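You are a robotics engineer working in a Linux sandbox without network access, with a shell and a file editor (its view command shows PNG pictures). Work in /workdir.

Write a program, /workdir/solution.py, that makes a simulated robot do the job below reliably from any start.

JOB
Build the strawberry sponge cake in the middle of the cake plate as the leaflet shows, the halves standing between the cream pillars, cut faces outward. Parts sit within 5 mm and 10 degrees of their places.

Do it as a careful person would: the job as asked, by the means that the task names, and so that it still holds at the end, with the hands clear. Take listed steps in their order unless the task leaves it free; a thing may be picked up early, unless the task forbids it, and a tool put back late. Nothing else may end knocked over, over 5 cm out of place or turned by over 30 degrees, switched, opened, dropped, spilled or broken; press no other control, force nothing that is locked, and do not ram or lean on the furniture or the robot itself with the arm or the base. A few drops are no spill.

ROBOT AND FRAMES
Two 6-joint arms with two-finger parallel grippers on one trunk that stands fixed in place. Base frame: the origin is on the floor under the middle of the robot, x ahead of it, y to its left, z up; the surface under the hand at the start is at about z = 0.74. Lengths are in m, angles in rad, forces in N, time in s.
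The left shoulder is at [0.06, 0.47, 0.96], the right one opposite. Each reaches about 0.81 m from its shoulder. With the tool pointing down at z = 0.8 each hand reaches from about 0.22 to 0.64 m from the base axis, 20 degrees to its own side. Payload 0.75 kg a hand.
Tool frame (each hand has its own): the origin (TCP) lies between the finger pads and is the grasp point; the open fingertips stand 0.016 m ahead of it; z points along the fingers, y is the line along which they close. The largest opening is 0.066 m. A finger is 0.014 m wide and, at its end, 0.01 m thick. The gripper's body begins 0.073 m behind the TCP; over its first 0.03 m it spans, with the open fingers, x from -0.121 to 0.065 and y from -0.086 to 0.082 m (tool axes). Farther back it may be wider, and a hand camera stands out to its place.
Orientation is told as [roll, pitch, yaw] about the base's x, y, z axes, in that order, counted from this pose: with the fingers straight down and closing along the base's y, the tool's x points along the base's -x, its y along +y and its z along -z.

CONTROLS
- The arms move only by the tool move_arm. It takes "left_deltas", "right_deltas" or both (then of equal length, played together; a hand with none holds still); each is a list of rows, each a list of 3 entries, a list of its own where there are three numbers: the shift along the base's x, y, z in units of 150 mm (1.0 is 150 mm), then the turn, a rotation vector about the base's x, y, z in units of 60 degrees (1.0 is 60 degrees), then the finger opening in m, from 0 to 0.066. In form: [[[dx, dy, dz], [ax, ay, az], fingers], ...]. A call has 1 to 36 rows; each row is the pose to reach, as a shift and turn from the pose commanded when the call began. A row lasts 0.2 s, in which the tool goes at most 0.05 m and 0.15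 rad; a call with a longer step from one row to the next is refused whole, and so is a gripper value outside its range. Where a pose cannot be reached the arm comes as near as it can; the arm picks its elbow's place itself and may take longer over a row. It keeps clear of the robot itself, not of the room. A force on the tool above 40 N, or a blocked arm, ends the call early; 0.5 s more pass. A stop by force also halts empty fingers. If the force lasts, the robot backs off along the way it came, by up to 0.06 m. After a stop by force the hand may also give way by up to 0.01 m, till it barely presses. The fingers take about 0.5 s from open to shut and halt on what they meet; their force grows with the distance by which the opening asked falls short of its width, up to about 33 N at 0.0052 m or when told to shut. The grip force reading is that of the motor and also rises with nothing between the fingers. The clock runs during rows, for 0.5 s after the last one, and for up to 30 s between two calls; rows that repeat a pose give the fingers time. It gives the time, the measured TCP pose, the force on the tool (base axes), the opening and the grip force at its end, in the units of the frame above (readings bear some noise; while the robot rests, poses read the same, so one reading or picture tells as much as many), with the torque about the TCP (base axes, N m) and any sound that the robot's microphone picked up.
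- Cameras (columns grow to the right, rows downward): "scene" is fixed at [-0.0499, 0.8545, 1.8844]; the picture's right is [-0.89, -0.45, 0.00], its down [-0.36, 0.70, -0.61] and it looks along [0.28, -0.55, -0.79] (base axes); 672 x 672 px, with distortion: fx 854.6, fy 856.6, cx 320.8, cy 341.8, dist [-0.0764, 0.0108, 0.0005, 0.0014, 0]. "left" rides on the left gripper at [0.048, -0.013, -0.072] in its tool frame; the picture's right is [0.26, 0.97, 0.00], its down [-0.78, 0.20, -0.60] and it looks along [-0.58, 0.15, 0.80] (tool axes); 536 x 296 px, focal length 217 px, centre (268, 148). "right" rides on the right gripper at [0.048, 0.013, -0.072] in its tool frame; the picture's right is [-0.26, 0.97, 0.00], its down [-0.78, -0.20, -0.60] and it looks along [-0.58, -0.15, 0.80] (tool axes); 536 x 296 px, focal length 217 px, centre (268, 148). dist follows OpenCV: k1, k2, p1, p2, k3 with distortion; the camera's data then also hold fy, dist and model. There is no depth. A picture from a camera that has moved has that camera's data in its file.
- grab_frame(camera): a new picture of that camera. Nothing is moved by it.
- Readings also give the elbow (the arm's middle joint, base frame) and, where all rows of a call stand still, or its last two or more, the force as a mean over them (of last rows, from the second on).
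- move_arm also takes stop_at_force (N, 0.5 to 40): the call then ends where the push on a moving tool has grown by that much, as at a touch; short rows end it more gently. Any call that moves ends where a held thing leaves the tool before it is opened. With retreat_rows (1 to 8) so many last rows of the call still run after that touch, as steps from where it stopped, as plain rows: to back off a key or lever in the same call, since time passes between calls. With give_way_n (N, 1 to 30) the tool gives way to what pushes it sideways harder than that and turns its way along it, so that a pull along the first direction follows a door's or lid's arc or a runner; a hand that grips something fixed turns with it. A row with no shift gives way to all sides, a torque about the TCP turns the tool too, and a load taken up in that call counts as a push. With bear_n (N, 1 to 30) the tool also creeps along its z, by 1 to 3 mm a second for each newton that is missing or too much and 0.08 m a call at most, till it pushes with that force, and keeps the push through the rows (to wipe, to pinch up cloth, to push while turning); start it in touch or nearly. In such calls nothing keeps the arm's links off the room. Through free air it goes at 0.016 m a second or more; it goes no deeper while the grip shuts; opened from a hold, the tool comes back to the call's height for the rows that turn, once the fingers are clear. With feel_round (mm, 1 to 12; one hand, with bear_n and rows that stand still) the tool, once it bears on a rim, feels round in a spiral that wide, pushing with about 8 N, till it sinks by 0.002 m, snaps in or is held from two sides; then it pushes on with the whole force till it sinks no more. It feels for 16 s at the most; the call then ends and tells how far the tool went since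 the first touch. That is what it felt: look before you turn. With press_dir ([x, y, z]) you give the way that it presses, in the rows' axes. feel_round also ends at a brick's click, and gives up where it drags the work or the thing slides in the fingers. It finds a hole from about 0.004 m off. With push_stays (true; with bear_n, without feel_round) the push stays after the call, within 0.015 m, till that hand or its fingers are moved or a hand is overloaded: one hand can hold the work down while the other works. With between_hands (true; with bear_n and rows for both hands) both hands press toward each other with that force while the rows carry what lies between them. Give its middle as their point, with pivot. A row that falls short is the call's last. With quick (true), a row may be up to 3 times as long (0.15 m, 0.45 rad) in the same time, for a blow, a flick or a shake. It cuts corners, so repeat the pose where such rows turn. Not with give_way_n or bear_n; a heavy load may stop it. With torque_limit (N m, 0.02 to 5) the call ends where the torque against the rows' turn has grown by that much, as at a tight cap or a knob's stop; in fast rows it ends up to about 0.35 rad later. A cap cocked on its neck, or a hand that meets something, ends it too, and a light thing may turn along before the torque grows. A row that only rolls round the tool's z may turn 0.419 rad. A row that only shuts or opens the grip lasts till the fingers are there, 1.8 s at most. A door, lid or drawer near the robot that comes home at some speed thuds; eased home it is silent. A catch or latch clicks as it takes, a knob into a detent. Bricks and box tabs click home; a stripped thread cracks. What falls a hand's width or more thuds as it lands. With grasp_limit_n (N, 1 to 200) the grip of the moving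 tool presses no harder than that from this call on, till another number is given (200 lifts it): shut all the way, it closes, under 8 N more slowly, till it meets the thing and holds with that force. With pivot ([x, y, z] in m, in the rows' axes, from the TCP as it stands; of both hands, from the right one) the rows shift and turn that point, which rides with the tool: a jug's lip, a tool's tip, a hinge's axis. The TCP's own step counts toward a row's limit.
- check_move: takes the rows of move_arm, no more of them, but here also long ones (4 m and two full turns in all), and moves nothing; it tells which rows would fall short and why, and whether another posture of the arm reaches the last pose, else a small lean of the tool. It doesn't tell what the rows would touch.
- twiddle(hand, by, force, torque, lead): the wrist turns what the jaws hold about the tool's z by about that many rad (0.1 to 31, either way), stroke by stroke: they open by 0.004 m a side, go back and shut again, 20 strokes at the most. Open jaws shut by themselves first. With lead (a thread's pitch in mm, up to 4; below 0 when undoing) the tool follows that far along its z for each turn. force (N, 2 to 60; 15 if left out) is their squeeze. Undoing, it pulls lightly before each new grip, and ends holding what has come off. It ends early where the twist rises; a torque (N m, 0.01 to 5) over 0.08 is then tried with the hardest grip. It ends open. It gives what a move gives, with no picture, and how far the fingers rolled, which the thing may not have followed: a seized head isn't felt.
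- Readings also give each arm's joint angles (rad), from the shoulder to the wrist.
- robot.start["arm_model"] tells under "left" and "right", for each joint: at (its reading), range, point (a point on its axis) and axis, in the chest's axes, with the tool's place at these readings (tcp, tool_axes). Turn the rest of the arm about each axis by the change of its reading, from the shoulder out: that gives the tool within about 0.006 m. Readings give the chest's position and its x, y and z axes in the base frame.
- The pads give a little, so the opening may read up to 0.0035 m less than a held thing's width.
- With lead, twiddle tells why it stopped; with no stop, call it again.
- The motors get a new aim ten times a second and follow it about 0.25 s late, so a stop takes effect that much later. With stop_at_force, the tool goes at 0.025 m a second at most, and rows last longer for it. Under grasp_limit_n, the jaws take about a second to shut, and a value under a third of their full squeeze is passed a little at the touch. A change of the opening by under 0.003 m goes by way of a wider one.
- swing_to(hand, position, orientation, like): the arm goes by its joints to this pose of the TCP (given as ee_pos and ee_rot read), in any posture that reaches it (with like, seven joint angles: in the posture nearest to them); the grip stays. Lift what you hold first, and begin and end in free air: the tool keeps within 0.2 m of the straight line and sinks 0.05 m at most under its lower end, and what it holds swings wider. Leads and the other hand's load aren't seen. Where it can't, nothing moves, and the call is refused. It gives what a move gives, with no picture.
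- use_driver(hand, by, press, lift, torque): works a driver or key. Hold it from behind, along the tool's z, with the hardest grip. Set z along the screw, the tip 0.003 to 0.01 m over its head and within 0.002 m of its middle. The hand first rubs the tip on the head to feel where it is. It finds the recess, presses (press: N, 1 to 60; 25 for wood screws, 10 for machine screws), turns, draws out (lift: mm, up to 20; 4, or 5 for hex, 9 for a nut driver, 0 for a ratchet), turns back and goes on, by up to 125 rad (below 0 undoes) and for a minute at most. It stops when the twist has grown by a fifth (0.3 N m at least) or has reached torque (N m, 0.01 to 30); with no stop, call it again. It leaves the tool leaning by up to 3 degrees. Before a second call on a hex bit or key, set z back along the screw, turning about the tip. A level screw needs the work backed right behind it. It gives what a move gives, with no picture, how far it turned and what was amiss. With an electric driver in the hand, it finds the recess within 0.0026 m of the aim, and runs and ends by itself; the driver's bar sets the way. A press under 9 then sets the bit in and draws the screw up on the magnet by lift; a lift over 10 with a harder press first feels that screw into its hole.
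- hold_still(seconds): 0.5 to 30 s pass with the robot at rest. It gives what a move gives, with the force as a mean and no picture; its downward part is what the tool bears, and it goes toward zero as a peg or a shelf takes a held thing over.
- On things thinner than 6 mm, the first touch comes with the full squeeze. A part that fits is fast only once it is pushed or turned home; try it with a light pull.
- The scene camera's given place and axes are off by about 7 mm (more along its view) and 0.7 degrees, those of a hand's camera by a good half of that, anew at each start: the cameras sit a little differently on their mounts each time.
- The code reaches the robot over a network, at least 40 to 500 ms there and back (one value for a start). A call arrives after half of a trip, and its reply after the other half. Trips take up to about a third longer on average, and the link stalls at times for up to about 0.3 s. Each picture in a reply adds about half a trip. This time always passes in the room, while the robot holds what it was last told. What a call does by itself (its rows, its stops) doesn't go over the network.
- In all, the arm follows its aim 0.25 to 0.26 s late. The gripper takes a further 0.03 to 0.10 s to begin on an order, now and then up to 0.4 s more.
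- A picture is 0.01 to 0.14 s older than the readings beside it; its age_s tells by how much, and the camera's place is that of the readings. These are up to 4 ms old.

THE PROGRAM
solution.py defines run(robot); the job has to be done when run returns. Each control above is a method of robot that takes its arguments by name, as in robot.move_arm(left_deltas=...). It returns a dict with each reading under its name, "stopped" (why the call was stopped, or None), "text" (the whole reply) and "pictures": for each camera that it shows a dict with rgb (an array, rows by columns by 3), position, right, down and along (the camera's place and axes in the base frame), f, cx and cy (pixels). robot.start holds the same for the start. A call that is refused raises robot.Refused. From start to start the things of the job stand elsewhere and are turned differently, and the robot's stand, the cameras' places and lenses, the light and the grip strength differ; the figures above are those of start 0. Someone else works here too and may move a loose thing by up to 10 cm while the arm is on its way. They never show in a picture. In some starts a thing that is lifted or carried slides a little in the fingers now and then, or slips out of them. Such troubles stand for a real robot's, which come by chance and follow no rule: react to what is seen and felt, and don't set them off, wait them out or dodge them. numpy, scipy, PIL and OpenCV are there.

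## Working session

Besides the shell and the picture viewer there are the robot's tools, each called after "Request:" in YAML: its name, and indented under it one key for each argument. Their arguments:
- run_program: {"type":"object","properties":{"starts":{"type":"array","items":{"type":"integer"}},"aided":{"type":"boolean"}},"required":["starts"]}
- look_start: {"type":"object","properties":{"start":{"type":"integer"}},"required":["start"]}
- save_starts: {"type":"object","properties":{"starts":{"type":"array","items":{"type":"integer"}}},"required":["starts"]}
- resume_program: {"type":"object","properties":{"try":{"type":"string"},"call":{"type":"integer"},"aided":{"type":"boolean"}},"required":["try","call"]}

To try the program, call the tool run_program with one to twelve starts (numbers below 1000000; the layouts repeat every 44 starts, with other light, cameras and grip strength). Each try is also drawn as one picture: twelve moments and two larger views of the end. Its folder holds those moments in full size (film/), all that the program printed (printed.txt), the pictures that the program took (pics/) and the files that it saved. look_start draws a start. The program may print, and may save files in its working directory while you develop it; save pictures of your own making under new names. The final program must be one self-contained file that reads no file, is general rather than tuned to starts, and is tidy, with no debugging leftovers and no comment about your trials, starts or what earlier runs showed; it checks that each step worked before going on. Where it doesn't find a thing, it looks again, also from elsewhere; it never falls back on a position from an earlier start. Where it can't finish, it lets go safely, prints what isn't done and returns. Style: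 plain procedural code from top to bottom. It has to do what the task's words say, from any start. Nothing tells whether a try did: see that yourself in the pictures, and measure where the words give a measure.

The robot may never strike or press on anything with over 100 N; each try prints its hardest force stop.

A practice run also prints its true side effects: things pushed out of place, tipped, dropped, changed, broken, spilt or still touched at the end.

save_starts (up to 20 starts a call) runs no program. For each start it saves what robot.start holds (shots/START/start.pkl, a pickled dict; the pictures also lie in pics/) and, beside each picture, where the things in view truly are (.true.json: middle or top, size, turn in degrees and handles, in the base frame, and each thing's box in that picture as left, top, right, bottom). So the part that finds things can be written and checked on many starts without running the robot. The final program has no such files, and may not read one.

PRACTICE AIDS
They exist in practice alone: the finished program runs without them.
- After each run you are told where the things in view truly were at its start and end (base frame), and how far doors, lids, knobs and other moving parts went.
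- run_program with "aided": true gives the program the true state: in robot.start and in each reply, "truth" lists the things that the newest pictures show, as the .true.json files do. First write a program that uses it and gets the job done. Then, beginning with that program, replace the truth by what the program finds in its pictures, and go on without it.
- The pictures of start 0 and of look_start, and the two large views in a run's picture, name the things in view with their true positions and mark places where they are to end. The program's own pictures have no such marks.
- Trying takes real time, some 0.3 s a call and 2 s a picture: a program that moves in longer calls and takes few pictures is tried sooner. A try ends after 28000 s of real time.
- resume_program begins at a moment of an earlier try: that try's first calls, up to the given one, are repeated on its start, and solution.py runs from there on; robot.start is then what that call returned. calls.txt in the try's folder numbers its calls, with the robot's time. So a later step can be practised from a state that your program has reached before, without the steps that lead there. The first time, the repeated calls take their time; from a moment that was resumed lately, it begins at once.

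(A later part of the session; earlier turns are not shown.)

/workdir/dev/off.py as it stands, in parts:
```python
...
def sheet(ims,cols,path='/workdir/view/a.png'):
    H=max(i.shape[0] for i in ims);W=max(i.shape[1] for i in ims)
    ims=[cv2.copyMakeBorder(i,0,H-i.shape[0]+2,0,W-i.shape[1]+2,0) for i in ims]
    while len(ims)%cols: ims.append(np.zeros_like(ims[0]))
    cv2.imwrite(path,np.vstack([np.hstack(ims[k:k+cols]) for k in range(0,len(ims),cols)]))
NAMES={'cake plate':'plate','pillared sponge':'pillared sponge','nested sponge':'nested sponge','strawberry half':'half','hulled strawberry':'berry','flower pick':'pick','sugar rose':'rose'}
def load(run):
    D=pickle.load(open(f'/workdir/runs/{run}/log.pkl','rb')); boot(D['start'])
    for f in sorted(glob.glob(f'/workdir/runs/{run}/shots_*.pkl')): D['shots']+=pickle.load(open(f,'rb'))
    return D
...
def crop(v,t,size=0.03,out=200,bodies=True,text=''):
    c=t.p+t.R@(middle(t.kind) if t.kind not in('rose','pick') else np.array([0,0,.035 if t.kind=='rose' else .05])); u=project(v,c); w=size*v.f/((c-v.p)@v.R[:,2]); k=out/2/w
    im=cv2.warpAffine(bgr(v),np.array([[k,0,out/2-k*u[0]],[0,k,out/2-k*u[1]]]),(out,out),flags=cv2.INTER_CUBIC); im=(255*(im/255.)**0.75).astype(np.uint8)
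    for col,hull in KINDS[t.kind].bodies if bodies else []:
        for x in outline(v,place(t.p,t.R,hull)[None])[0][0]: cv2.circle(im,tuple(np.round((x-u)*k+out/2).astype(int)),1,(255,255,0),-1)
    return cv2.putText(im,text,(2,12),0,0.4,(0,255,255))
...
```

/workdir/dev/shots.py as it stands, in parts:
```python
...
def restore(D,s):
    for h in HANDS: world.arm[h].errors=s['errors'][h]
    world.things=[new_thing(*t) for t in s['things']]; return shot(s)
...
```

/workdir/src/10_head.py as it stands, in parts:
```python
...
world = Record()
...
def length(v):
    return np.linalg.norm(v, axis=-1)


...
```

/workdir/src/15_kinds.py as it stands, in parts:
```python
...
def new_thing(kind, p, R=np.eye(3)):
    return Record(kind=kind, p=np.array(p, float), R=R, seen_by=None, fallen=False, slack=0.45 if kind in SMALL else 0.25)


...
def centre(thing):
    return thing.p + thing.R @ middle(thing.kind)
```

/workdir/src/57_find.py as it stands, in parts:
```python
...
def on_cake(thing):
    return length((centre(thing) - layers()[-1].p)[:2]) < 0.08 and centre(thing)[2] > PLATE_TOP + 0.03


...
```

```bash
cd /workdir; cat src/80_job.py src/90_run.py; cat dev/hook.py dev/drop.py dev/wrap.py
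```

```text
# ---------------------------------------------------------------- the steps of the leaflet

def places(kind):
    """Where the parts of a kind belong, going by the layer under them; the nested sponge waits till the halves are checked."""
    plate, angles = the("plate"), np.arange(6) * SIXTH
    if kind == "pillared sponge":
        return [new_thing(kind, plate.p + 0.01 * UP)]
    lower_layer = the("pillared sponge")
    if kind == "half":
        return [new_thing(kind, lower_layer.p + R @ (0.07, 0, 0.03), R) for R in lower_layer.R @ turn(2, angles + SIXTH / 2)]
    if kind == "nested sponge" and not all(half.seen_by for half in known("half")):
        return [new_thing(kind, np.r_[min(known("pedestal"), key=lambda pedestal: pedestal.p[1]).p[:2], PEDESTAL], lower_layer.R)]
    if kind == "nested sponge":
        return [new_thing(kind, np.r_[(plate.p + lower_layer.p)[:2] / 2, PLATE_TOP + 0.064], lower_layer.R)]
    upper_layer = the("nested sponge")
    if kind == "berry":
        return [new_thing(kind, upper_layer.p + R @ (0.056, 0, 0.03)) for R in upper_layer.R @ turn(2, angles)]
    return [new_thing(kind, upper_layer.p + {"pick": -0.023, "rose": 0.0295}[kind] * UP)]


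def offset(thing, goal):
    """How far a part is from a place, as a share of the 5 mm and 10 degrees allowed; a hole centres a stem by itself."""
    shift = centre(thing) - centre(goal)
    tilt = np.arccos(min(1, thing.R[2, 2]))
    spins = KINDS[thing.kind].spins
    yaw = abs(wrap(bearing(thing.R[:, 0]) - bearing(goal.R[:, 0]), 2 * np.pi / spins)) * (spins <= 6)
    sideways = 0.015 if KINDS[thing.kind].sunk else 0.005
    return max(length(shift[:2]) / sideways, abs(shift[2]) / 0.008, max(tilt, yaw) / np.radians(10))


def sort_out(kind):
    """The parts of a kind that are not yet in place, and the places that are still open."""
    loose, goals = [], places(kind)
    for thing in known(kind):
        goal = min(goals, key=lambda goal: offset(thing, goal))
        if offset(thing, goal) < thing.slack:
            goals = [other for other in goals if other is not goal]
        else:
            loose.append(thing)
    return loose, goals


def apart(p, things):
    return min(length(p - thing.p) for thing in things)


def work_site():
    """Where on the plate the pillared sponge stands while it gets its halves: nearer a shoulder if the plate is far off."""
    site = places("pillared sponge")[0]
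    ways = [(SHOULDER[hand] - site.p) * (1, 1, 0) for hand in HANDS]
    way = ways[int(length(ways[0]) > max(0.7, length(ways[1]) + 0.05))]
    if length(way) > 0.645:
        site.p = site.p + unit(way) * min(0.05, length(way) - 0.625)
    return site


def turning_hop(goals, handy):
    """A hop that turns the pillared sponge on the spot, to bring open places to where they are handy."""
    sponge, end = the("pillared sponge"), work_site()
    end.R = turn(2, SIXTH * np.round(bearing(sponge.R[:, 0]) / SIXTH))
    costs = grip_costs(sponge.kind, sponge.p, sponge.R, sponge)
    tool_p, tool_R = tool_poses(sponge.kind, sponge.p[None], sponge.R[None])
    rolls = np.array([inverse(hand, tool_p[0], tool_R[0])[..., 5] for hand in HANDS])
    options = []
    for sixths in (-2, -1, 1, 2):
        turned = [sponge.p + turn(2, sixths * SIXTH) @ (goal.p - sponge.p) for goal in goals]
        gaps = np.array([apart(p, handy) for p in turned])
        both = costs + np.roll(grip_costs(sponge.kind, end.p, end.R, sponge), -sixths, 2)
        both[np.abs(rolls - np.roll(rolls, -sixths, 2)) > 2.8] = np.inf
        both[[HANDS.index(hand) for hand in HANDS if world.arm[hand].parked]] += 1
        options.append((both.min() - 3 * (gaps < 0.02).sum() + 40 * gaps.min(), sixths, np.unravel_index(both.argmin(), both.shape)))
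    cost, sixths, (hand, hold, spin) = min(options)
    return Record(thing=sponge, hand=HANDS[hand], hold=hold, end=end, goal=end, cost=cost, turns=(spin, (spin + sixths) % 6),
                  grip=None)


def handy_places():
    """The places between the pillars that a hand gets at with ease."""
    everywhere, others = places("half"), world.things
    world.things = [thing for thing in others if thing.kind != "half"]
    costs = [(grip_costs("half", spot.p, spot.R, None).min((1, 2)) + (0, 1.5)).min() for spot in everywhere]
    world.things = others
    return [spot for spot, cost in zip(everywhere, costs) if cost <= max(1.7, min(costs) + 0.8)]


def next_hop(loose, goals):
    """What to carry next for these parts to fill these places; the remotest place comes first."""
    if loose[0].kind == "half":
        if length(the("pillared sponge").p - work_site().p) > 0.012:
            return plan(known("pillared sponge"), [work_site()])
        handy = handy_places()
        if all(apart(goal.p, handy) > 0.02 for goal in goals):
            return turning_hop(goals, handy)
        goals = [goal for goal in goals if apart(goal.p, handy) < 0.02]
    astray = [thing for thing in loose if on_cake(thing) and apart(thing.p, goals) < 0.04]
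    if astray:
        return plan(astray, goals)
    remotest = max(goals, key=lambda goal: min(length(goal.p - SHOULDER[hand]) for hand in HANDS))
    return plan([thing for thing in loose if not on_cake(thing)] or loose, [remotest] if loose[0].kind == "berry" else goals)


def nearer_hand(thing):
    return min(HANDS, key=lambda hand: length(thing.p - SHOULDER[hand]) + 0.12 * world.arm[hand].parked)


def work(hop, candidates):
    """Does the next thing that the hop needs: a look at the cake, a look at the part, or the hop itself."""
    if np.isinf(hop.cost):
        unseen = [thing for thing in candidates if thing.seen_by is None]
        if not unseen:
            raise Unfinished("the %s cannot be gripped and brought to its place" % candidates[0].kind)
        return measure(min(HANDS, key=lambda hand: length(unseen[0].p - SHOULDER[hand])), unseen[0])
    log("plan", hop.thing.kind, hop.hand, "%.1f" % hop.cost, hop.thing.p * 1e3, hop.end.p * 1e3, hop.turns)
    DEV.tag = hop.thing.kind
    if length((hop.end.p - the("plate").p)[:2]) < 0.125 and layers()[-1].seen_by != hop.hand:
        sight(hop.hand, layers())
    elif hop.thing.seen_by != hop.hand:
        measure(hop.hand, hop.thing)
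    else:
        if hop.end is hop.goal and not hop.turns:
            hop.thing.slack = min(0.9, hop.thing.slack + 0.08)
        carry(hop)
        DEV.tag = "after " + hop.thing.kind
        measure(hop.hand, hop.thing)
        log("OFFSET %.2f" % min(offset(hop.thing, goal) for goal in places(hop.thing.kind)))


def recover(setback):
    """Frees the hands after a setback, so that the step can begin anew."""
    log("LOST", setback)
    world.setbacks += 1
    if world.setbacks > 25:
        raise Unfinished(setback)
    empty_hands()


def build(kind):
    """Brings all parts of a kind to their places, measuring each before and after it is carried."""
    DEV.mark(kind)
    for _ in range(30 + 25 * KINDS[kind].count):
        try:
            for sponge in sponges():
                if sponge.fallen and not sponge.seen_by:
                    sight(nearer_hand(sponge), [sponge])
            search_table(kind)
            loose, goals = sort_out(kind)
            if not goals:
                return
            hop = next_hop(loose, goals)
            if hop.cost > 4 * HOP_COST and hop.thing.kind in SMALL:
                hop = min([hop] + [fetch(thing) for thing in loose if not on_cake(thing)], key=lambda hop: hop.cost)
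            work(hop, loose)
        except Lost as setback:
            recover(setback)
    raise Unfinished("the %s does not stay in place" % kind)


def fetch_rose():
    """Brings the rose nearer if it lies far off, where the cake would come to hide it."""
    for _ in range(8):
        try:
            search_table("rose")
            rose = the("rose")
            if min(length((centre(rose) - SHOULDER[hand])[:2]) for hand in HANDS) < 0.63:
                return
            hop = fetch(rose)
            if np.isinf(hop.cost) and rose.seen_by:
                return
            work(hop, [rose])
        except Lost as setback:
            recover(setback)


def in_place(kind, leeway):
    """Measures the parts of a kind that have not been seen since they moved; tells whether all are in place."""
    try:
        for thing in sorted(known(kind), key=lambda thing: bearing(thing.p - the("plate").p)):
            if thing.seen_by is None:
                hand = nearer_hand(layers()[-1])
                if layers()[-1].seen_by != hand:
                    sight(hand, layers())
                thing.slack = max(thing.slack, leeway)
                measure(hand, thing)
    except Lost as setback:
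        recover(setback)
        return False
    log("in place", kind, ["%.2f" % min(offset(thing, goal) for goal in places(kind)) for thing in known(kind)])
    return not sort_out(kind)[1]


def review_berries():
    """Looks over the finished cake and marks the berries that do not show where they were put."""
    try:
        views = sight(nearer_hand(layers()[-1]), layers())
    except Lost as setback:
        return recover(setback)
    for berry in known("berry"):
        log("review", shows(views, berry))
        if not shows(views, berry):
            berry.seen_by = None


def complete(kinds):
    """Builds a stage of the cake, over again if one of its steps has upset another."""
    for leeway in (0.75, 0.85, 0.9, 0.95, 1.0, 1.0):
        for kind in kinds:
            build(kind)
        if "berry" in kinds:
            review_berries()
        if all(in_place(kind, leeway) for kind in kinds):
            return
    raise Unfinished("the %s does not stay in place" % " or ".join(sorted(set(kinds))))


def wake(robot):
    """Sets up what is known before the first look."""
    world.robot, world.reply, world.arm, world.setbacks = robot, robot.start, {}, 0
    world.things, world.trays, world.blocked, world.back, world.front = [], [], [], 0.56, 0.0
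    for hand in HANDS:
        (p, R), picture = read_pose(hand), robot.start["pictures"][hand]
        world.arm[hand] = Record(errors=NO_ERRORS, mount=(R.T @ (picture["position"] - p), R.T @ picture_axes(picture)),
                                 opening=WIDEST, hop=None, load=np.zeros((0, 3)), moving=np.zeros(6), parked=False)
        renew_command(hand)


def first_look():
    for attempt in range(4):
        try:
            views = survey(0.25 * attempt * (-1) ** attempt)
            take_stock(views)
            log("stock", [missing(k) for k in SMALL], world.front, world.back, [(t.kind[:3], (t.p * 1e3).round()) for t in world.things[:3] + known("rose")])
            return
        except Lost as lost:
            log("LOST", lost)
    raise Unfinished("the plate and the sponges cannot be found")


def run(robot):
    wake(robot)
    try:
        first_look()
        fetch_rose()
        while len(layers()) < 3:
            complete(["pillared sponge", "half", "pillared sponge"])
            complete(["nested sponge"])
        complete(["berry", "pick", "rose"])
    except (Unfinished, robot.Refused) as reason:
        print("Not finished:", reason)
    with suppress(Lost, robot.Refused):
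        empty_hands()
        use(None)


# ================= dev hooks
import pickle, time, traceback
np.set_printoptions(precision=1, suppress=True, linewidth=200)
DEV = Record(file=None, shots=[], t0=time.time(), tag='', stages=[], moves=[], fits=[])
def log(*a):
    if DEV.file is None: DEV.file = open('log.txt', 'w')
    print('%6.1f %5.0f %4.0f' % (world.reply['clock'], time.time() - DEV.t0, time.process_time()), *a, file=DEV.file, flush=True)
class Spy:
    def __init__(self, robot): self.r, self.start, self.Refused, self.n = robot, robot.start, robot.Refused, 0
    def move_arm(self, **k):
        self.n += 1
        r = self.r.move_arm(**k)
        if r['stopped'] or not r['text'].startswith('clock'): log('STOPPED', r['stopped'], r['text'].split('clock')[0][:300].replace('\n', ' '))
        for key in r:
            if 'sound' in key and r[key]: log('SOUND', r[key])
        return r
    def grab_frame(self, camera):
        self.n += 1
        r = self.r.grab_frame(camera=camera)
        if camera != 'scene':
            pic = dict(r['pictures'][camera]); pic['rgb'] = cv2.imencode('.png', pic['rgb'])[1]
            DEV.shots.append(dict(hand=camera, pic=pic, truth=r.get('truth'), tag=DEV.tag, call=self.n, state={k: v for k, v in world.reply.items() if k not in ('text', 'pictures', 'truth')},
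                                  errors={h: world.arm[h].errors.copy() for h in HANDS}, things=[(t.kind, t.p.copy(), t.R.copy()) for t in world.things]))
        return r
_send = send
def send(hand, poses, **k):
    arm = world.arm[hand]; moving = arm.moving.copy(); r = _send(hand, poses, **k)
    DEV.moves.append(dict(hand=hand, poses=poses, read=read_pose(hand), moving=moving, load=len(arm.load), clock=world.reply['clock'], force=world.reply[hand + '_contact_force'], ran=r, opening=arm.opening, gap=gap(hand), who=traceback.extract_stack()[-3].name + '<' + traceback.extract_stack()[-4].name))
    return r
def dump():
    start = {k: v for k, v in world.robot.start.items()}
    for k in range(0, len(DEV.shots), 80): pickle.dump(DEV.shots[k:k + 80], open('shots_%02d.pkl' % (k // 80), 'wb'))
    pickle.dump(dict(start=start, shots=[], fits=DEV.fits, moves=DEV.moves, errors={h: world.arm[h].errors for h in HANDS}), open('log.pkl', 'wb'))
def _held(*a): DEV.shots[-1]['held'] = a
def _mark(kind):
    log('MARK', kind, 'call', world.robot.n)
    state = {k: v for k, v in vars(world).items() if k not in ('robot', 'reply')}
    keep = [(t, t.__dict__.pop('views', None)) for t in world.things]
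    pickle.dump(state, open('mark_%d.pkl' % world.robot.n, 'wb'))
    for t, v in keep:
        if v is not None: t.views = v
DEV.held, DEV.mark = _held, _mark

# dev only: lets parts fall on the way, to practise the recovery
_send0 = send
def send(hand, poses, **k):
    arm = world.arm[hand]
    if not hasattr(DEV, 'due'):
        DEV.rng = np.random.default_rng(int(abs(world.robot.start['left_ee_pos'][0] * 1e4 + world.robot.start['left_contact_force'][0] * 1e6)))
        DEV.due = {kind: (int(DEV.rng.integers(n)) if DEV.rng.random() < c else -1) for kind, n, c in DROPS}
    if arm.hop and len(arm.load) and traceback.extract_stack()[-3].name == 'travel' and len(poses) > 5:
        kind = arm.hop.thing.kind
        DEV.due[kind] -= 1
        if DEV.due[kind] == -1:
            n = int(DEV.rng.uniform(0.15, 0.95) * (len(poses) - 2)) + 1
            hop, arm.hop = arm.hop, None
            _send0(hand, poses[:n]); log('INJECTED DROP', kind, n, len(poses), tool(hand)[0] * 1e3)
            arm.opening = min(WIDEST, hop.grip.opening + 0.006); _send0(hand, poses[n - 1:n] * 2 + poses[n:n + 2])
            arm.opening, arm.hop = 0.0, hop
            return _send0(hand, poses[n + 1:n + 4] + [poses[n + 1:n + 4][-1]] * 5)
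    return _send0(hand, poses, **k)
DROPS = [('pillared sponge', 1, 0.7), ('nested sponge', 1, 0.8), ('half', 6, 0.7), ('berry', 6, 0.7), ('pick', 1, 0.6), ('rose', 1, 0.5)]
_run = run
def run(robot):
    try: _run(Spy(robot))
    except Exception: log(traceback.format_exc()); print(traceback.format_exc())
    finally:
        log('END', [(t.kind, (t.p * 1e3).round(1), round(np.degrees(bearing(t.R[:, 0])))) for t in world.things if t.kind not in ('pedestal', 'holder')]); dump()
```

```bash
cd /workdir; ls runs | tail -20; cat dev/lg.sh; cat dev/shots.py; cat dev/off.py; cat dev/j11.py; nproc; free -g
```

```text
017_start59
017_start61
017_start62
017_start66
017_start68
017_start69
017_start70
017_start74
018_start45
018_start49
018_start50
018_start52
018_start53
018_start54
018_start55
018_start57
018_start60
018_start64
018_start65
018_start71
# usage: lg.sh RUN from to [exclude-regex]
sed 's/array//g; s/np.float64//g; s/np.int64//g; s/  */ /g; s/\[ /[/g; s/ \]/]/g' /workdir/runs/$1/log.txt | awk -v a=$2 -v b=$3 '($1+0>=a && $1+0<=b){$2="";$3="";print}' | grep -Ev "${4:-xxxx}" | cut -c1-${5:-170}
"""usage: shots.py RUN idx... : shows logged pictures with the believed things drawn in"""
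exec(open('/workdir/dev/off.py').read())
def restore(D,s):
    for h in HANDS: world.arm[h].errors=s['errors'][h]
    world.things=[new_thing(*t) for t in s['things']]; return shot(s)
def draw(v):
    im=bgr(v)
    for t in world.things:
        K=KINDS[t.kind]
        pts=[project(v,place(t.p,t.R,lathe([(c[3],c[2])],np.arange(0,6.28,0.15))+(c[0],c[1],0))) for c in getattr(K,'circles',[])]
        if t.kind in SMALL: pts+=[outline(v,place(t.p,t.R,b)[None],14)[0][0] for _,b in K.bodies]
        for x in np.vstack(pts+[np.zeros((0,2))]):
            if np.abs(x).max()<1e4: cv2.circle(im,tuple(np.round(x).astype(int)),0,(255,255,0),-1)
    return im
if __name__=='__main__':
    D=load(sys.argv[1]); S=D['shots']
    if len(sys.argv)==2: print(' '.join('%d:%s@%.0f'%(i,s['tag'].replace(' ','_')[:9],s['state']['clock']) for i,s in enumerate(S)))
    else: sheet([cv2.putText(draw(restore(D,S[int(i)])),'%s %s %.0fs'%(i,S[int(i)]['tag'],S[int(i)]['state']['clock']),(3,290),0,0.5,(0,255,255)) for i in sys.argv[2:]],3 if len(sys.argv)>6 else 2)
"""Offline harness: loads the source parts and replays logged pictures."""
import glob,pickle,sys,time,os
for f in sorted(glob.glob('/workdir/src/*.py')): exec(compile(open(f).read(),f,'exec'))
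np.set_printoptions(precision=2,suppress=True,linewidth=170)
def log(*a): print(*a)
DEV=Record(tag="",stages=[],fits=[],mark=lambda k:None,held=lambda *a:None)
def boot(start):
    world.reply=start; world.things=[]; world.trays=[]; world.blocked=[]; world.back=0.56; world.front=0.0; world.arm={}
    for h in HANDS:
        p,R=read_pose(h); pic=start['pictures'][h]
        world.setbacks=0; world.arm[h]=Record(hop=None,errors=NO_ERRORS,mount=(R.T@(pic['position']-p),R.T@picture_axes(pic)),opening=WIDEST,load=np.zeros((0,3)),parked=False,moving=np.zeros(6))
def replay(h,r,state):
    world.robot=Record(grab_frame=lambda camera:r); world.reply=state
    v=snap(h); v.rgb=r['pictures'][h]['rgb']; v.truth=r.get('truth'); return v
def sheet(ims,cols,path='/workdir/view/a.png'):
    H=max(i.shape[0] for i in ims);W=max(i.shape[1] for i in ims)
    ims=[cv2.copyMakeBorder(i,0,H-i.shape[0]+2,0,W-i.shape[1]+2,0) for i in ims]
    while len(ims)%cols: ims.append(np.zeros_like(ims[0]))
    cv2.imwrite(path,np.vstack([np.hstack(ims[k:k+cols]) for k in range(0,len(ims),cols)]))
NAMES={'cake plate':'plate','pillared sponge':'pillared sponge','nested sponge':'nested sponge','strawberry half':'half','hulled strawberry':'berry','flower pick':'pick','sugar rose':'rose'}
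def load(run):
    D=pickle.load(open(f'/workdir/runs/{run}/log.pkl','rb')); boot(D['start'])
    for f in sorted(glob.glob(f'/workdir/runs/{run}/shots_*.pkl')): D['shots']+=pickle.load(open(f,'rb'))
    return D
def shot(s):
    pic=dict(s['pic']); pic['rgb']=cv2.imdecode(pic['rgb'],1)
    v=replay(s['hand'],dict(pictures={s['hand']:pic},truth=s['truth']),s['state']); v.tag=s['tag']; v.call=s['call']; return v
def truth(D):
    T={}
    for t in (D['start'].get('truth') or [])+[t for s in D['shots'] for t in s['truth'] or []]: T[t['name'],tuple(np.round(t['centre'],2))]=t
    return list(T.values())
def bgr(v): return np.ascontiguousarray(v.rgb[:,:,::-1])
def top(v,x0=.15,x1=.85,y0=-.7,y1=.7,z=.74,res=.003):
    X=np.stack(np.broadcast_arrays(np.arange(x1,x0,-res)[:,None],np.arange(y1,y0,-res),z),-1); u=project(v,X).astype(np.float32)
    im=cv2.remap(bgr(v),u[...,0],u[...,1],cv2.INTER_LINEAR); im[~np.isfinite(sample(v,'red',u))]=0; return im
def setup(s,run='012',cal='dev/cal12.pkl'):
    C=pickle.load(open('/workdir/'+cal,'rb')); D=load(f'{run}_start{s}')
    for h in HANDS: world.arm[h].errors=C[s][0][h]
    world.things=[new_thing(*t) for t in C[s][1]]; T=truth(D)
    a=np.array([[x for x in T if NAMES.get(x['name'])==t.kind][0]['centre'][:2] for t in world.things]); b=np.array([t.p[:2] for t in world.things])
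    za,zb=a@[1,1j],b@[1,1j]; r=((zb-zb.mean())*np.conj(za-za.mean())).sum(); r/=abs(r)
    for t in T:
        z=(complex(*t['centre'][:2])-za.mean())*r+zb.mean(); t['c']=np.array([z.real,z.imag,t['centre'][2]]); t['a']=np.radians(t['yaw'])+np.angle(r); t['kind']=NAMES.get(t['name'],t['name'])
    return D,T,[shot(x) for x in D['shots']]
def crop(v,t,size=0.03,out=200,bodies=True,text=''):
    c=t.p+t.R@(middle(t.kind) if t.kind not in('rose','pick') else np.array([0,0,.035 if t.kind=='rose' else .05])); u=project(v,c); w=size*v.f/((c-v.p)@v.R[:,2]); k=out/2/w
    im=cv2.warpAffine(bgr(v),np.array([[k,0,out/2-k*u[0]],[0,k,out/2-k*u[1]]]),(out,out),flags=cv2.INTER_CUBIC); im=(255*(im/255.)**0.75).astype(np.uint8)
    for col,hull in KINDS[t.kind].bodies if bodies else []:
        for x in outline(v,place(t.p,t.R,hull)[None])[0][0]: cv2.circle(im,tuple(np.round((x-u)*k+out/2).astype(int)),1,(255,255,0),-1)
    return cv2.putText(im,text,(2,12),0,0.4,(0,255,255))
def trays(V):
    world.trays=[find_tray([v for v in V if length(v.p-sp.p)<0.5],sp.p-(0.075,0,0),0.03) for sp in world.things[1:3]]; world.back=world.things[1].p[0]+0.115; world.front=world.back-0.395
def restore(run,mark=None):
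    """World state from the last mark of a run, or from the last shot."""
    D=load(run); fs=sorted(glob.glob(f'/workdir/runs/{run}/mark_*.pkl'),key=lambda f:int(f.split('_')[-1][:-4]))
    if fs:
        vars(world).update(pickle.load(open(fs[-1 if mark is None else mark],'rb')))
        for t in world.things: t.fallen=getattr(t,'fallen',False)
    else:
        for h in HANDS: world.arm[h].errors=D['errors'][h]
        world.things=[new_thing(*t) for t in D['shots'][-1]['things']]
    return D
def state(run,call):
    boot(pickle.load(open('/workdir/shots/0/start.pkl','rb'))); vars(world).update(pickle.load(open(f'/workdir/runs/{run}/mark_{call}.pkl','rb')))
exec(open('/workdir/dev/shots.py').read().split('if __name__')[0])
ims=[]; R_={}
def hole(view,sp,shifts):
    top=KINDS[sp.kind].posts[1,2]
    inner,outer=(colour_at(view,'dark',place(sp.p+shifts,sp.R,lathe([(r,top)]))) for r in (0.0045,0.011))
    return np.clip(np.nan_to_num(inner-outer),-0.2,0.2).mean(-1)
for d in sorted(glob.glob('runs/017*')):
    D=load(d[5:]); S=D['shots']; C=[float(l.split()[0]) for l in open(d+'/log.txt') if ' confirm ' in l and '[' not in l]
    for i,s in enumerate(S):
        if 'sponge' in s['tag'] and any(abs(s['state']['clock']-c)<0.06 for c in C):
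            v=restore(D,s); sp=the(s['tag'])
            g=ground_grid(np.zeros(3),0.06,0.0015).reshape(-1,3); sc=hole(v,sp,g); near=length(g)<0.005
            R_.setdefault(sp.kind,[]).append((sc[near].max(),sc[length(g)>0.012].max(),np.percentile(sc[length(g)>0.012],97),length(g[near][sc[near].argmax()])*1e3))
            if len(R_[sp.kind])%4==0: ims.append(cv2.putText(cv2.resize(draw(v),None,fx=0.6,fy=0.6),'%.2f %.2f'%R_[sp.kind][-1][:2],(3,170),0,0.5,(0,255,255)))
for k,a in R_.items(): print(k,len(a)); print(np.percentile(a,[0,5,25,50,75,95,100],axis=0).T.round(3))
sheet(ims[:20],5)
2
               total        used        free      shared  buff/cache   available
Mem:               3           0           3           0           0           3
Swap:              0           0           0
```

```bash
cd /workdir; grep -n "INJECTED DROP nested\|FALLEN" runs/018_start45/log.txt | head -5; sh dev/lg.sh 018_start45 0 5000 | tail -40 | head -22; python3 dev/shots.py 018_start45 | tr ' ' '\n' | tail -75 | tr '\n' ' '
```

```text
21: 188.6   325   32 FALLEN [491.1 -32.4 750. ] tilt 2.9
176: 818.4  1193   86 INJECTED DROP nested sponge 12 15 [514.1 -66.  901.1]
181: 833.1  1219   86 FALLEN [491.4 -22.7 814.1] tilt 1.1
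1039.2   plan nested sponge right 1.1 [491.5 -23.2 814.] [578.8 -385.2 774.] None
1044.0   confirm 0.031
1044.0   LOST the nested sponge has moved
1044.0   plan nested sponge right 1.1 [491.5 -23.2 814.] [578.8 -385.2 774.] None
1051.0   counts [40 60 0 5 25 28]
1051.0   sight right [('pla', ([-0., 0.]), (0.0)), ('pil', ([2.9, -8.]), (119.5)), ('nes', ([0. , 0.1]), (-0.4))]
1051.0   plan nested sponge right 1.1 [491.5 -23.2 814.] [578.8 -385.2 774.] None
1055.8   confirm 0.050
1055.8   LOST the nested sponge has moved
1055.8   plan nested sponge right 1.1 [491.5 -23.2 814.] [578.8 -385.2 774.] None
1063.7   counts [50 26 4 0 28 20]
1063.7   sight right [('pla', ([0.1, 0.]), (0.0)), ('pil', ([-0.3, 2.2]), (119.5)), ('nes', ([-0.1, -0.1]), (-0.5))]
1063.7   plan nested sponge right 1.1 [491.5 -23.3 814.] [578.8 -385.2 774.] None
1068.3   confirm 0.026
1068.3   LOST the nested sponge has moved
1068.3   plan nested sponge right 1.1 [491.5 -23.3 814.] [578.8 -385.2 774.] None
1075.0   counts [56 24 4 0 28 19]
1075.0   sight right [('pla', ([0., -0.]), (0.0)), ('pil', ([-0.7, 1.6]), (119.5)), ('nes', ([0.2, 0.]), (-0.4))]
1075.0   plan nested sponge right 1.1 [491.6 -23.3 814.] [578.8 -385.2 774.] None
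1079.6   confirm 0.022
1079.6   LOST the nested sponge has moved
1079.6   plan nested sponge right 1.1 [491.6 -23.3 814.] [578.8 -385.2 774.] None
113:nested_sp@800 114:nested_sp@803 115:nested_sp@807 116:nested_sp@830 117:nested_sp@833 118:nested_sp@838 119:nested_sp@843 120:nested_sp@846 121:nested_sp@851 122:nested_sp@854 123:nested_sp@857 124:nested_sp@862 125:nested_sp@866 126:nested_sp@870 127:nested_sp@874 128:nested_sp@878 129:nested_sp@881 130:nested_sp@886 131:nested_sp@890 132:nested_sp@893 133:nested_sp@897 134:nested_sp@902 135:nested_sp@905 136:nested_sp@910 137:nested_sp@914 138:nested_sp@917 139:nested_sp@922 140:nested_sp@926 141:nested_sp@929 142:nested_sp@934 143:nested_sp@938 144:nested_sp@941 145:nested_sp@945 146:nested_sp@950 147:nested_sp@953 148:nested_sp@958 149:nested_sp@962 150:nested_sp@966 151:nested_sp@970 152:nested_sp@975 153:nested_sp@978 154:nested_sp@983 155:nested_sp@987 156:nested_sp@990 157:nested_sp@995 158:nested_sp@999 159:nested_sp@1002 160:nested_sp@1007 161:nested_sp@1012 162:nested_sp@1015 163:nested_sp@1020 164:nested_sp@1024 165:nested_sp@1028 166:nested_sp@1032 167:nested_sp@1036 168:nested_sp@1039 169:nested_sp@1044 170:nested_sp@1048 171:nested_sp@1051 172:nested_sp@1056 173:nested_sp@1060 174:nested_sp@1064 175:nested_sp@1068 176:nested_sp@1072 177:nested_sp@1075 178:nested_sp@1080 179:nested_sp@1083 180:nested_sp@1086 181:nested_sp@1091 182:nested_sp@1095 183:nested_sp@1098 184:nested_sp@1103 185:nested_sp@1108 186:nested_sp@1111 187:nested_sp@1115 
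```

```bash
cd /workdir; python3 dev/shots.py 018_start45 115 116 117 118 121 169; sh dev/lg.sh 018_start45 795 860
```

```text
803.2   counts [92 95]
803.2   sight right [('nes', ([0.4, 0.2]), (-2.7))]
803.2   plan nested sponge right 0.9 [579.7 -384.7 774.] [491.9 -32.3 814.] None
807.2   confirm 0.200
812.1   grasp right nested sponge miss [0.5 -1.2 1.5] tilt 15 h 50 [1.1 -0.2 -0.8] [-0.1 0.2 -0.2]
818.4   INJECTED DROP nested sponge 12 15 [514.1 -66. 901.1]
822.6   BAD GRIP 0.0
822.6   LOST the nested sponge is not held as it should be
833.1   counts [28 26]
833.1   sight right [('nes', ([-1.7, 5.7]), (-0.5))]
833.1   FALLEN [491.4 -22.7 814.1] tilt 1.1
833.1   plan nested sponge right 1.1 [491.4 -22.7 814.] [578.8 -385.2 774.] None
838.5   confirm 0.022
838.5   LOST the nested sponge has moved
838.5   plan nested sponge right 1.1 [491.4 -22.7 814.] [578.8 -385.2 774.] None
845.9   counts [54 24 4 0 27 20]
845.9   sight right [('pla', ([-0.2, -0.]), (0.0)), ('pil', ([-1.3, 0.6]), (119.5)), ('nes', ([0.2, -0.4]), (-0.3))]
845.9   plan nested sponge right 1.1 [491.5 -23.1 814.] [578.8 -385.2 774.] None
850.6   confirm 0.026
850.6   LOST the nested sponge has moved
850.6   plan nested sponge right 1.1 [491.5 -23.1 814.] [578.8 -385.2 774.] None
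857.2   counts [36 59 0 5 27 29]
857.2   sight right [('pla', ([0.1, -0.2]), (0.0)), ('pil', ([0.1, -0.3]), (119.5)), ('nes', ([-0.1, -0.2]), (-0.4))]
857.2   plan nested sponge right 1.1 [491.4 -23.3 814.] [578.8 -385.2 774.] None
```

View /workdir/view/a.png

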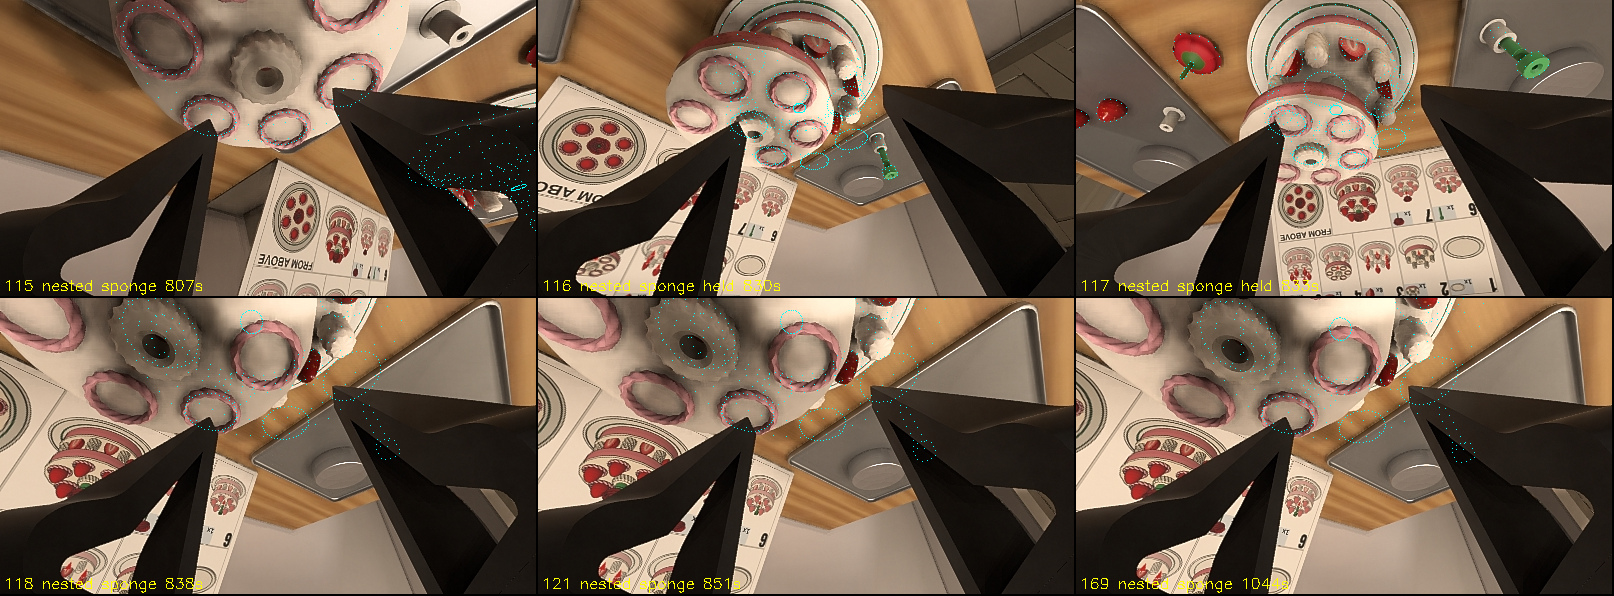

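```bash
cd /workdir; sh dev/lg.sh 018_start52 560 1000 "counts|sight|confirm|grasp|put |unturned" 150
```

```text
572.7   INJECTED DROP half 4 18 [524.2 359.8 868.6]
578.4   BAD GRIP 0.0
578.4   LOST the half is not held as it should be
637.8   stock [0, 0, 0, 0]
637.8   plan half left 1.8 [525.4 386.3 740.] [450.6 50. 780.] None
652.7   plan half left 1.8 [525.4 386.3 740.] [450.3 50.2 780.] None
660.3   other 0.31 0.55 -0.1851980115977013
660.3   examine left half 0.55 [3.8 6.5 -13.7] tilt 101
660.3   plan half left 69.0 [530.9 373. 751.5] [434.9 188. 755.5] None
695.7   examine left half 0.67 [-0.7 0.8 6.3] tilt 96
695.7   OFFSET 32.31
695.7   plan half left 15.1 [430.7 186. 746.7] [431.4 185.2 746.7] None
722.3   examine left half 0.53 [-0.9 -0.6 -5.2] tilt 101
722.3   OFFSET 32.05
722.3   plan half left 42.3 [436.9 188.4 755.4] [437.9 189. 755.4] None
749.7   examine left half 0.74 [3.7 3.6 4.8] tilt 92
749.7   OFFSET 32.77
749.7   plan half left 15.1 [434.2 189.2 745.1] [430.5 185.5 745.1] None
777.4   examine left half 0.51 [4.6 -2.9 2.9] tilt 109
777.4   OFFSET 31.45
777.4   plan half left 12.6 [416.3 204.4 753.1] [421.7 257.3 753.1] None
805.2   examine left half 0.60 [-0.7 2.8 -9.5] tilt 112
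805.2   OFFSET 42.48
805.2   plan half left 90.1 [437.7 242. 758.1] [428.4 189.2 758.1] None
833.5   other 0.48 0.29 0.9999999999999998
833.5   examine left half 0.48 [-2. 1.9 5.2] tilt 129
833.5   OFFSET 32.58
833.5   plan half left 15.4 [429.5 195.7 766.2] [431.5 193.7 766.2] None
861.4   examine left half 0.75 [-2.7 1.6 2.9] tilt 94
861.4   OFFSET 32.54
861.4   plan half left 14.9 [430. 187.2 747.4] [432.7 185.6 747.4] None
889.3   examine left half 0.72 [-0. -0.6 -1.1] tilt 88
889.3   OFFSET 32.03
889.3   plan half left 15.1 [430.2 185.5 744.3] [430.3 186. 744.3] None
917.3   examine left half 0.75 [0. -0.6 1.4] tilt 96
917.3   OFFSET 32.01
917.3   plan half left 14.0 [431.9 184.7 748.] [431.9 185.3 748.] None
945.1   examine left half 0.76 [2.3 -1.1 -0.5] tilt 95
945.1   OFFSET 31.87
945.1   plan half left 15.0 [433.1 184.3 747.] [410.8 135.3 747.] None
989.4   examine left half 0.73 [1. -0.4 -0.9] tilt 93
989.4   OFFSET 23.24
989.4   plan half left 15.1 [411.8 135.1 745.6] [430.8 185.5 745.6] None
```

```bash
cd /workdir; python3 dev/shots.py 018_start52 | tr ' ' '\n' | awk -F@ '$2>650 && $2<1000' | tr '\n' ' '; cat runs/018_start52/*.txt | grep -v "^ *[0-9]" | head -5; ls runs/018_start52 | head -30
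```

```text
106:half@653 107:half@658 108:half@660 109:half@672 110:after_hal@694 111:after_hal@696 112:half@701 113:after_hal@720 114:after_hal@722 115:half@728 116:after_hal@748 117:after_hal@750 118:half@755 119:after_hal@775 120:after_hal@777 121:half@783 122:after_hal@802 123:after_hal@805 124:half@812 125:after_hal@832 126:after_hal@834 127:half@840 128:after_hal@859 129:after_hal@861 130:half@868 131:after_hal@888 132:after_hal@889 133:half@896 134:after_hal@915 135:after_hal@917 136:half@924 137:after_hal@943 138:after_hal@945 139:half@966 140:after_hal@985 141:after_hal@989 142:half@998  [  0   0   0   0   0   0   0   0  51  27  71   0  23  68  82   0  14   0  13  11   7  84  87   0   0  89   2   0   0   0]
 [  0  18  37   0  48  35  44   0   0   0   0  32   0   0   0  18   9   0   0   1   0   0   0  18  23   0   0   0  32  27]] [array([ 0.3, -0. , -0.1, -0.1,  2.1, -0. ]), array([ 0.1,  0. , -0.2,  0.4,  0.7, -1.9])]
Not finished: the half cannot be gripped and brought to its place
calls.txt
film
film.png
log.pkl
log.txt
mark_120.pkl
mark_67.pkl
pics
printed.txt
shots_00.pkl
shots_01.pkl
shots_02.pkl
solution.py
```

```bash
cd /workdir; cat > dev/k1.py <<'E'
exec(open('/workdir/dev/shots.py').read().split('if __name__')[0])
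run=sys.argv[1]; D=load(run); S=D['shots']; kind=sys.argv[2]; ims=[]
for i in map(int,sys.argv[3:]):
    v=restore(D,S[i]); nxt=[new_thing(*t) for t in S[min(i+2,len(S)-1)]['things']]
    t=[x for x in nxt if x.kind==kind and not on_cake(x) and x.R[2,2]<0.9] or [x for x in world.things if x.kind==kind and x.R[2,2]<0.9]
    t=t[-1]
    tr=[x for x in S[i]['truth'] or [] if NAMES.get(x['name'])==kind]; tr=min(tr,key=lambda x:length(np.array(x['centre'])-centre(t))) if tr else None
    print(i,centre(t)*1e3,'x-axis',t.R[:,0],'z',t.R[:,2],{k:tr[k] for k in tr if k not in('name','box')} if tr else None)
    ims.append(crop(v,t,0.035 if kind!='pick' else 0.07,220,text=str(i)))
sheet(ims,7)
E
python3 dev/k1.py 018_start52 half 107 108 110 111 113 114 116 117 119 120 122 123 125 126 128 129 131 132 134 135 137
```

```text
107 [524.5  386.72 742.31] x-axis [0.53 0.23 0.81] z [-0.14  0.97 -0.19] {'centre': [0.531, 0.386, 0.748], 'size': [0.016, 0.028, 0.032], 'yaw': 46.0, 'tilt': 90, 'foot_top_z': [0.74, 0.756]}
108 [428.49 201.73 746.31] x-axis [0.53 0.23 0.81] z [-0.14  0.97 -0.19] {'centre': [0.402, 0.011, 0.796], 'size': [0.016, 0.028, 0.032], 'yaw': 151.0, 'tilt': 0, 'foot_top_z': [0.78, 0.811]}
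110 [427.75 202.5  752.59] x-axis [ 0.18 -0.08 -0.98] z [-0.1   0.99 -0.1 ] {'centre': [0.434, 0.201, 0.752], 'size': [0.016, 0.028, 0.032], 'yaw': 82.0, 'tilt': 90, 'foot_top_z': [0.744, 0.76]}
111 [428.49 201.73 752.59] x-axis [ 0.18 -0.08 -0.98] z [-0.1   0.99 -0.1 ] {'centre': [0.434, 0.201, 0.752], 'size': [0.016, 0.028, 0.032], 'yaw': 82.0, 'tilt': 90, 'foot_top_z': [0.744, 0.76]}
113 [427.57 201.14 747.38] x-axis [0.69 0.31 0.65] z [-0.25  0.95 -0.19] {'centre': [0.434, 0.201, 0.752], 'size': [0.016, 0.028, 0.032], 'yaw': 83.0, 'tilt': 90, 'foot_top_z': [0.744, 0.76]}
114 [428.49 201.73 747.38] x-axis [0.69 0.31 0.65] z [-0.25  0.95 -0.19] {'centre': [0.434, 0.201, 0.752], 'size': [0.016, 0.028, 0.032], 'yaw': 83.0, 'tilt': 90, 'foot_top_z': [0.744, 0.76]}
116 [432.19 205.36 752.13] x-axis [ 0.08 -0.03 -1.  ] z [-0.09  1.   -0.04] {'centre': [0.437, 0.204, 0.752], 'size': [0.016, 0.028, 0.032], 'yaw': 84.0, 'tilt': 90, 'foot_top_z': [0.744, 0.76]}
117 [428.49 201.73 752.13] x-axis [ 0.08 -0.03 -1.  ] z [-0.09  1.   -0.04] {'centre': [0.437, 0.204, 0.752], 'size': [0.016, 0.028, 0.032], 'yaw': 84.0, 'tilt': 90, 'foot_top_z': [0.744, 0.76]}
119 [433.06 198.83 754.99] x-axis [-0.39 -0.11 -0.91] z [ 0.86 -0.4  -0.32] {'centre': [0.433, 0.202, 0.752], 'size': [0.016, 0.028, 0.032], 'yaw': 84.0, 'tilt': 90, 'foot_top_z': [0.744, 0.76]}
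120 [438.49 251.73 754.99] x-axis [-0.39 -0.11 -0.91] z [ 0.86 -0.4  -0.32] {'centre': [0.433, 0.202, 0.752], 'size': [0.016, 0.028, 0.032], 'yaw': 84.0, 'tilt': 90, 'foot_top_z': [0.744, 0.76]}
122 [437.79 254.53 745.47] x-axis [-0.44  0.25  0.86] z [-0.2   0.91 -0.37] {'centre': [0.44, 0.255, 0.752], 'size': [0.016, 0.028, 0.032], 'yaw': 86.0, 'tilt': 90, 'foot_top_z': [0.744, 0.76]}
123 [428.49 201.73 745.47] x-axis [-0.44  0.25  0.86] z [-0.2   0.91 -0.37] {'centre': [0.44, 0.255, 0.752], 'size': [0.016, 0.028, 0.032], 'yaw': 86.0, 'tilt': 90, 'foot_top_z': [0.744, 0.76]}
125 [426.45 203.68 750.66] x-axis [0.38 0.58 0.72] z [-0.01  0.78 -0.63] {'centre': [0.434, 0.203, 0.752], 'size': [0.016, 0.028, 0.032], 'yaw': 86.0, 'tilt': 90, 'foot_top_z': [0.744, 0.76]}
126 [428.49 201.73 750.66] x-axis [0.38 0.58 0.72] z [-0.01  0.78 -0.63] {'centre': [0.434, 0.203, 0.752], 'size': [0.016, 0.028, 0.032], 'yaw': 86.0, 'tilt': 90, 'foot_top_z': [0.744, 0.76]}
128 [425.76 203.35 753.53] x-axis [ 0.33 -0.03 -0.94] z [-0.1   0.99 -0.07] {'centre': [0.433, 0.202, 0.752], 'size': [0.016, 0.028, 0.032], 'yaw': 85.0, 'tilt': 90, 'foot_top_z': [0.744, 0.76]}
129 [428.49 201.73 753.53] x-axis [ 0.33 -0.03 -0.94] z [-0.1   0.99 -0.07] {'centre': [0.433, 0.202, 0.752], 'size': [0.016, 0.028, 0.032], 'yaw': 85.0, 'tilt': 90, 'foot_top_z': [0.744, 0.76]}
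131 [428.46 201.17 752.47] x-axis [-0.05  0.02 -1.  ] z [-0.13  0.99  0.03] {'centre': [0.433, 0.2, 0.752], 'size': [0.016, 0.028, 0.032], 'yaw': 85.0, 'tilt': 90, 'foot_top_z': [0.744, 0.76]}
132 [428.49 201.73 752.47] x-axis [-0.05  0.02 -1.  ] z [-0.13  0.99  0.03] {'centre': [0.433, 0.2, 0.752], 'size': [0.016, 0.028, 0.032], 'yaw': 85.0, 'tilt': 90, 'foot_top_z': [0.744, 0.76]}
134 [428.53 201.09 753.86] x-axis [ 0.2  -0.08 -0.98] z [-0.11  0.99 -0.1 ] {'centre': [0.435, 0.199, 0.752], 'size': [0.016, 0.028, 0.032], 'yaw': 86.0, 'tilt': 90, 'foot_top_z': [0.744, 0.76]}
135 [428.49 201.73 753.86] x-axis [ 0.2  -0.08 -0.98] z [-0.11  0.99 -0.1 ] {'centre': [0.435, 0.199, 0.752], 'size': [0.016, 0.028, 0.032], 'yaw': 86.0, 'tilt': 90, 'foot_top_z': [0.744, 0.76]}
137 [430.83 200.67 753.4 ] x-axis [-0.01 -0.08 -1.  ] z [-0.15  0.99 -0.08] {'centre': [0.435, 0.199, 0.752], 'size': [0.016, 0.028, 0.032], 'yaw': 85.0, 'tilt': 90, 'foot_top_z': [0.744, 0.76]}
```

View /workdir/view/a.png

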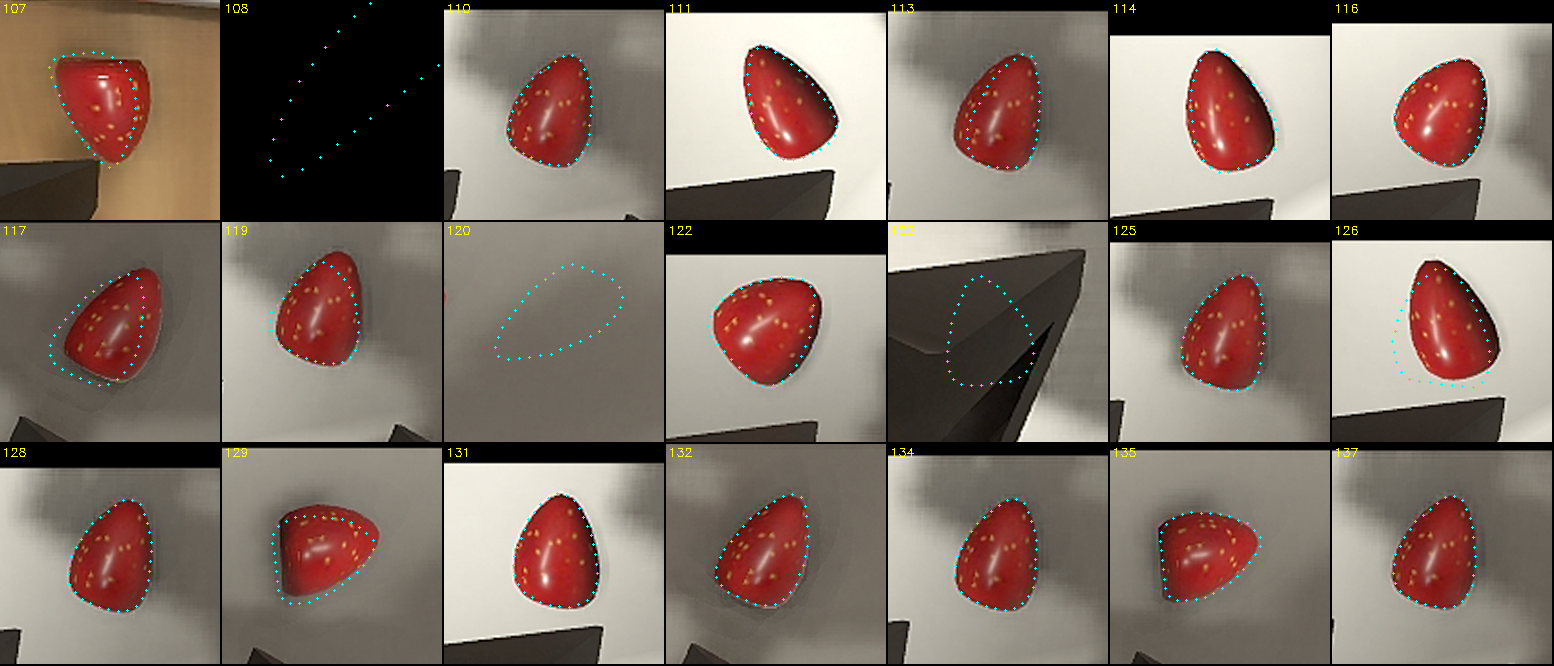

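```bash
cd /workdir; sh dev/lg.sh 018_start52 1290 1500 "counts|sight|unturned" 150 | tail -22; echo ----; sh dev/lg.sh 018_start55 335 1100 "counts|sight|confirm|grasp|put |unturned|OFFSET|other" 130 | (head -12; echo ...; tail -14)
```

```text
1354.0   STOPPED stopped in row 4 (left hand): the held thing left the tool; the commanded pose is now the measured one
1355.2   ASTRAY [-1.6 2.7 -41.2] [-0.5 -1.2 -0.]
1356.5   BAD GRIP 0.0
1356.5   LOST the half is not held as it should be
1419.4   stock [0, 0, 1, 0]
1419.4   plan half left 0.8 [431.6 196.8 744.] [449.8 50.1 780.] None
1434.8   plan half left 0.8 [431.6 196.8 744.] [449.7 50.1 780.] None
1439.9   other 0.34 0.50 0.24686896835966254
1439.9   examine left half 0.50 [-2. 10.2 -5.7] tilt 76
1439.9   plan half left 13.3 [429.9 187.3 743.8] [413.3 138.3 743.8] None
1448.4   confirm 0.62 [0.1 0.2 0.] 2.2
1452.9   grasp left half miss [0.4 -0.6 0.6] tilt 0 h 18 [-0.6 -0.3 1.6] [-0. -0.1 0.7]
1463.1   put miss [0.5 0.2 -0.6] gap 26.9 26.9 tilt 0 [0.2 0.8 -0.7] [0.1 0.6 0.2] [0.8 -1.7 0.9]
1469.8   examine left half 0.65 [0.7 1.5 -0.8] tilt 100
1469.8   OFFSET 23.60
1469.8   plan half left 15.0 [409.6 136.1 748.7] [408.9 134.6 748.7] None
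1476.0   confirm 0.74 [0. -0.2 0.] 0.4
1480.3   grasp left half miss [1.2 -0.2 0.1] tilt 0 h 15 [-0.3 0.2 -1.7] [1.2 -0.9 0.7]
1490.7   put miss [1. 1.2 -1.] gap 26.5 26.5 tilt 0 [-0.5 1. -2.3] [0.6 -2.2 1.1] [-0.5 1.4 -1.3]
1497.9   examine left half 0.71 [1.2 -1.4 -1.2] tilt 93
1497.9   OFFSET 23.03
1497.9   plan half left 15.1 [408.5 134. 745.6] [407.3 135.3 745.6] None
----
343.5   INJECTED DROP half 11 17 [437. 116.7 888.5]
349.6   BAD GRIP 0.0
349.6   LOST the half is not held as it should be
414.1   stock [0, 0, 0, 0]
414.1   plan half left 2.6 [456.8 140.2 740.] [480.5 51. 780.] None
430.2   plan half left 2.5 [456.8 140.2 740.] [479.8 50.7 780.] None
436.0   examine left half 0.52 [13.8 10.1 -10.6] tilt 112
436.0   plan half left 5.0 [268. 378.7 740.] [380.6 317.7 744.] None
447.8   examine left half 0.67 [0.8 -0. 0.] tilt 0
447.8   plan half left 5.0 [609.3 121.3 740.] [578.3 230. 744.] None
462.2   examine left half 0.69 [0.3 0.3 0.] tilt 0
462.2   plan half left 5.0 [609.2 120.8 740.] [578.3 230. 744.] None
...
```

```bash
cd /workdir; sh dev/lg.sh 018_start65 0 5000 "counts|sight|confirm|grasp|put |unturned|OFFSET|other|examine|plan|MARK" 140 | head -70
```

```text
104.7   calibrate [0.5 -0.1 0.8] [12, 7]
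104.7   survey [[0 0 18 46 2 0 0 99 0 0 39 23 18 0 0 95 93 105 93 74 80 0 0 98 73 87 92 119 23 18]
[0   0 0 0 0 0 51 12 27 0 17 54 96 0 0 0 6 47 24 67 90 0 0 42 0 28 0 0]
[0   0 35 37 40 0 0 0 0 0 0 0 0 0 1 0 16 0 0 0 0 29 13 0 0 0 26 36]] [([-0.4, 0.3, -0.1, 3.6, -0.3, -2.2]), ([0. , 0.2, -0.5, 2.3, -3.2, -2.
104.7   stock [0, 0, 0, 0] 0.357822405769473 0.7498224057694731 [('pla', ([543., -16., 740.])), ('nes', ([635., -328., 774.])), ('pil', ([63
152.9   INJECTED DROP pillared sponge 7 17 [610.7 154.6 905.7]
157.1   BAD GRIP 0.0
157.1   LOST the pillared sponge is not held as it should be
174.5   FALLEN [614.1 153.9 764.2] tilt 10.0
4600.0   END [('plate', ([545. , -16.5, 740.]), 0), ('nested sponge', ([635.1, -328.5, 774.]), 5), ('pick', ([477.1, 42.2, 719.7]), -60), ('
```

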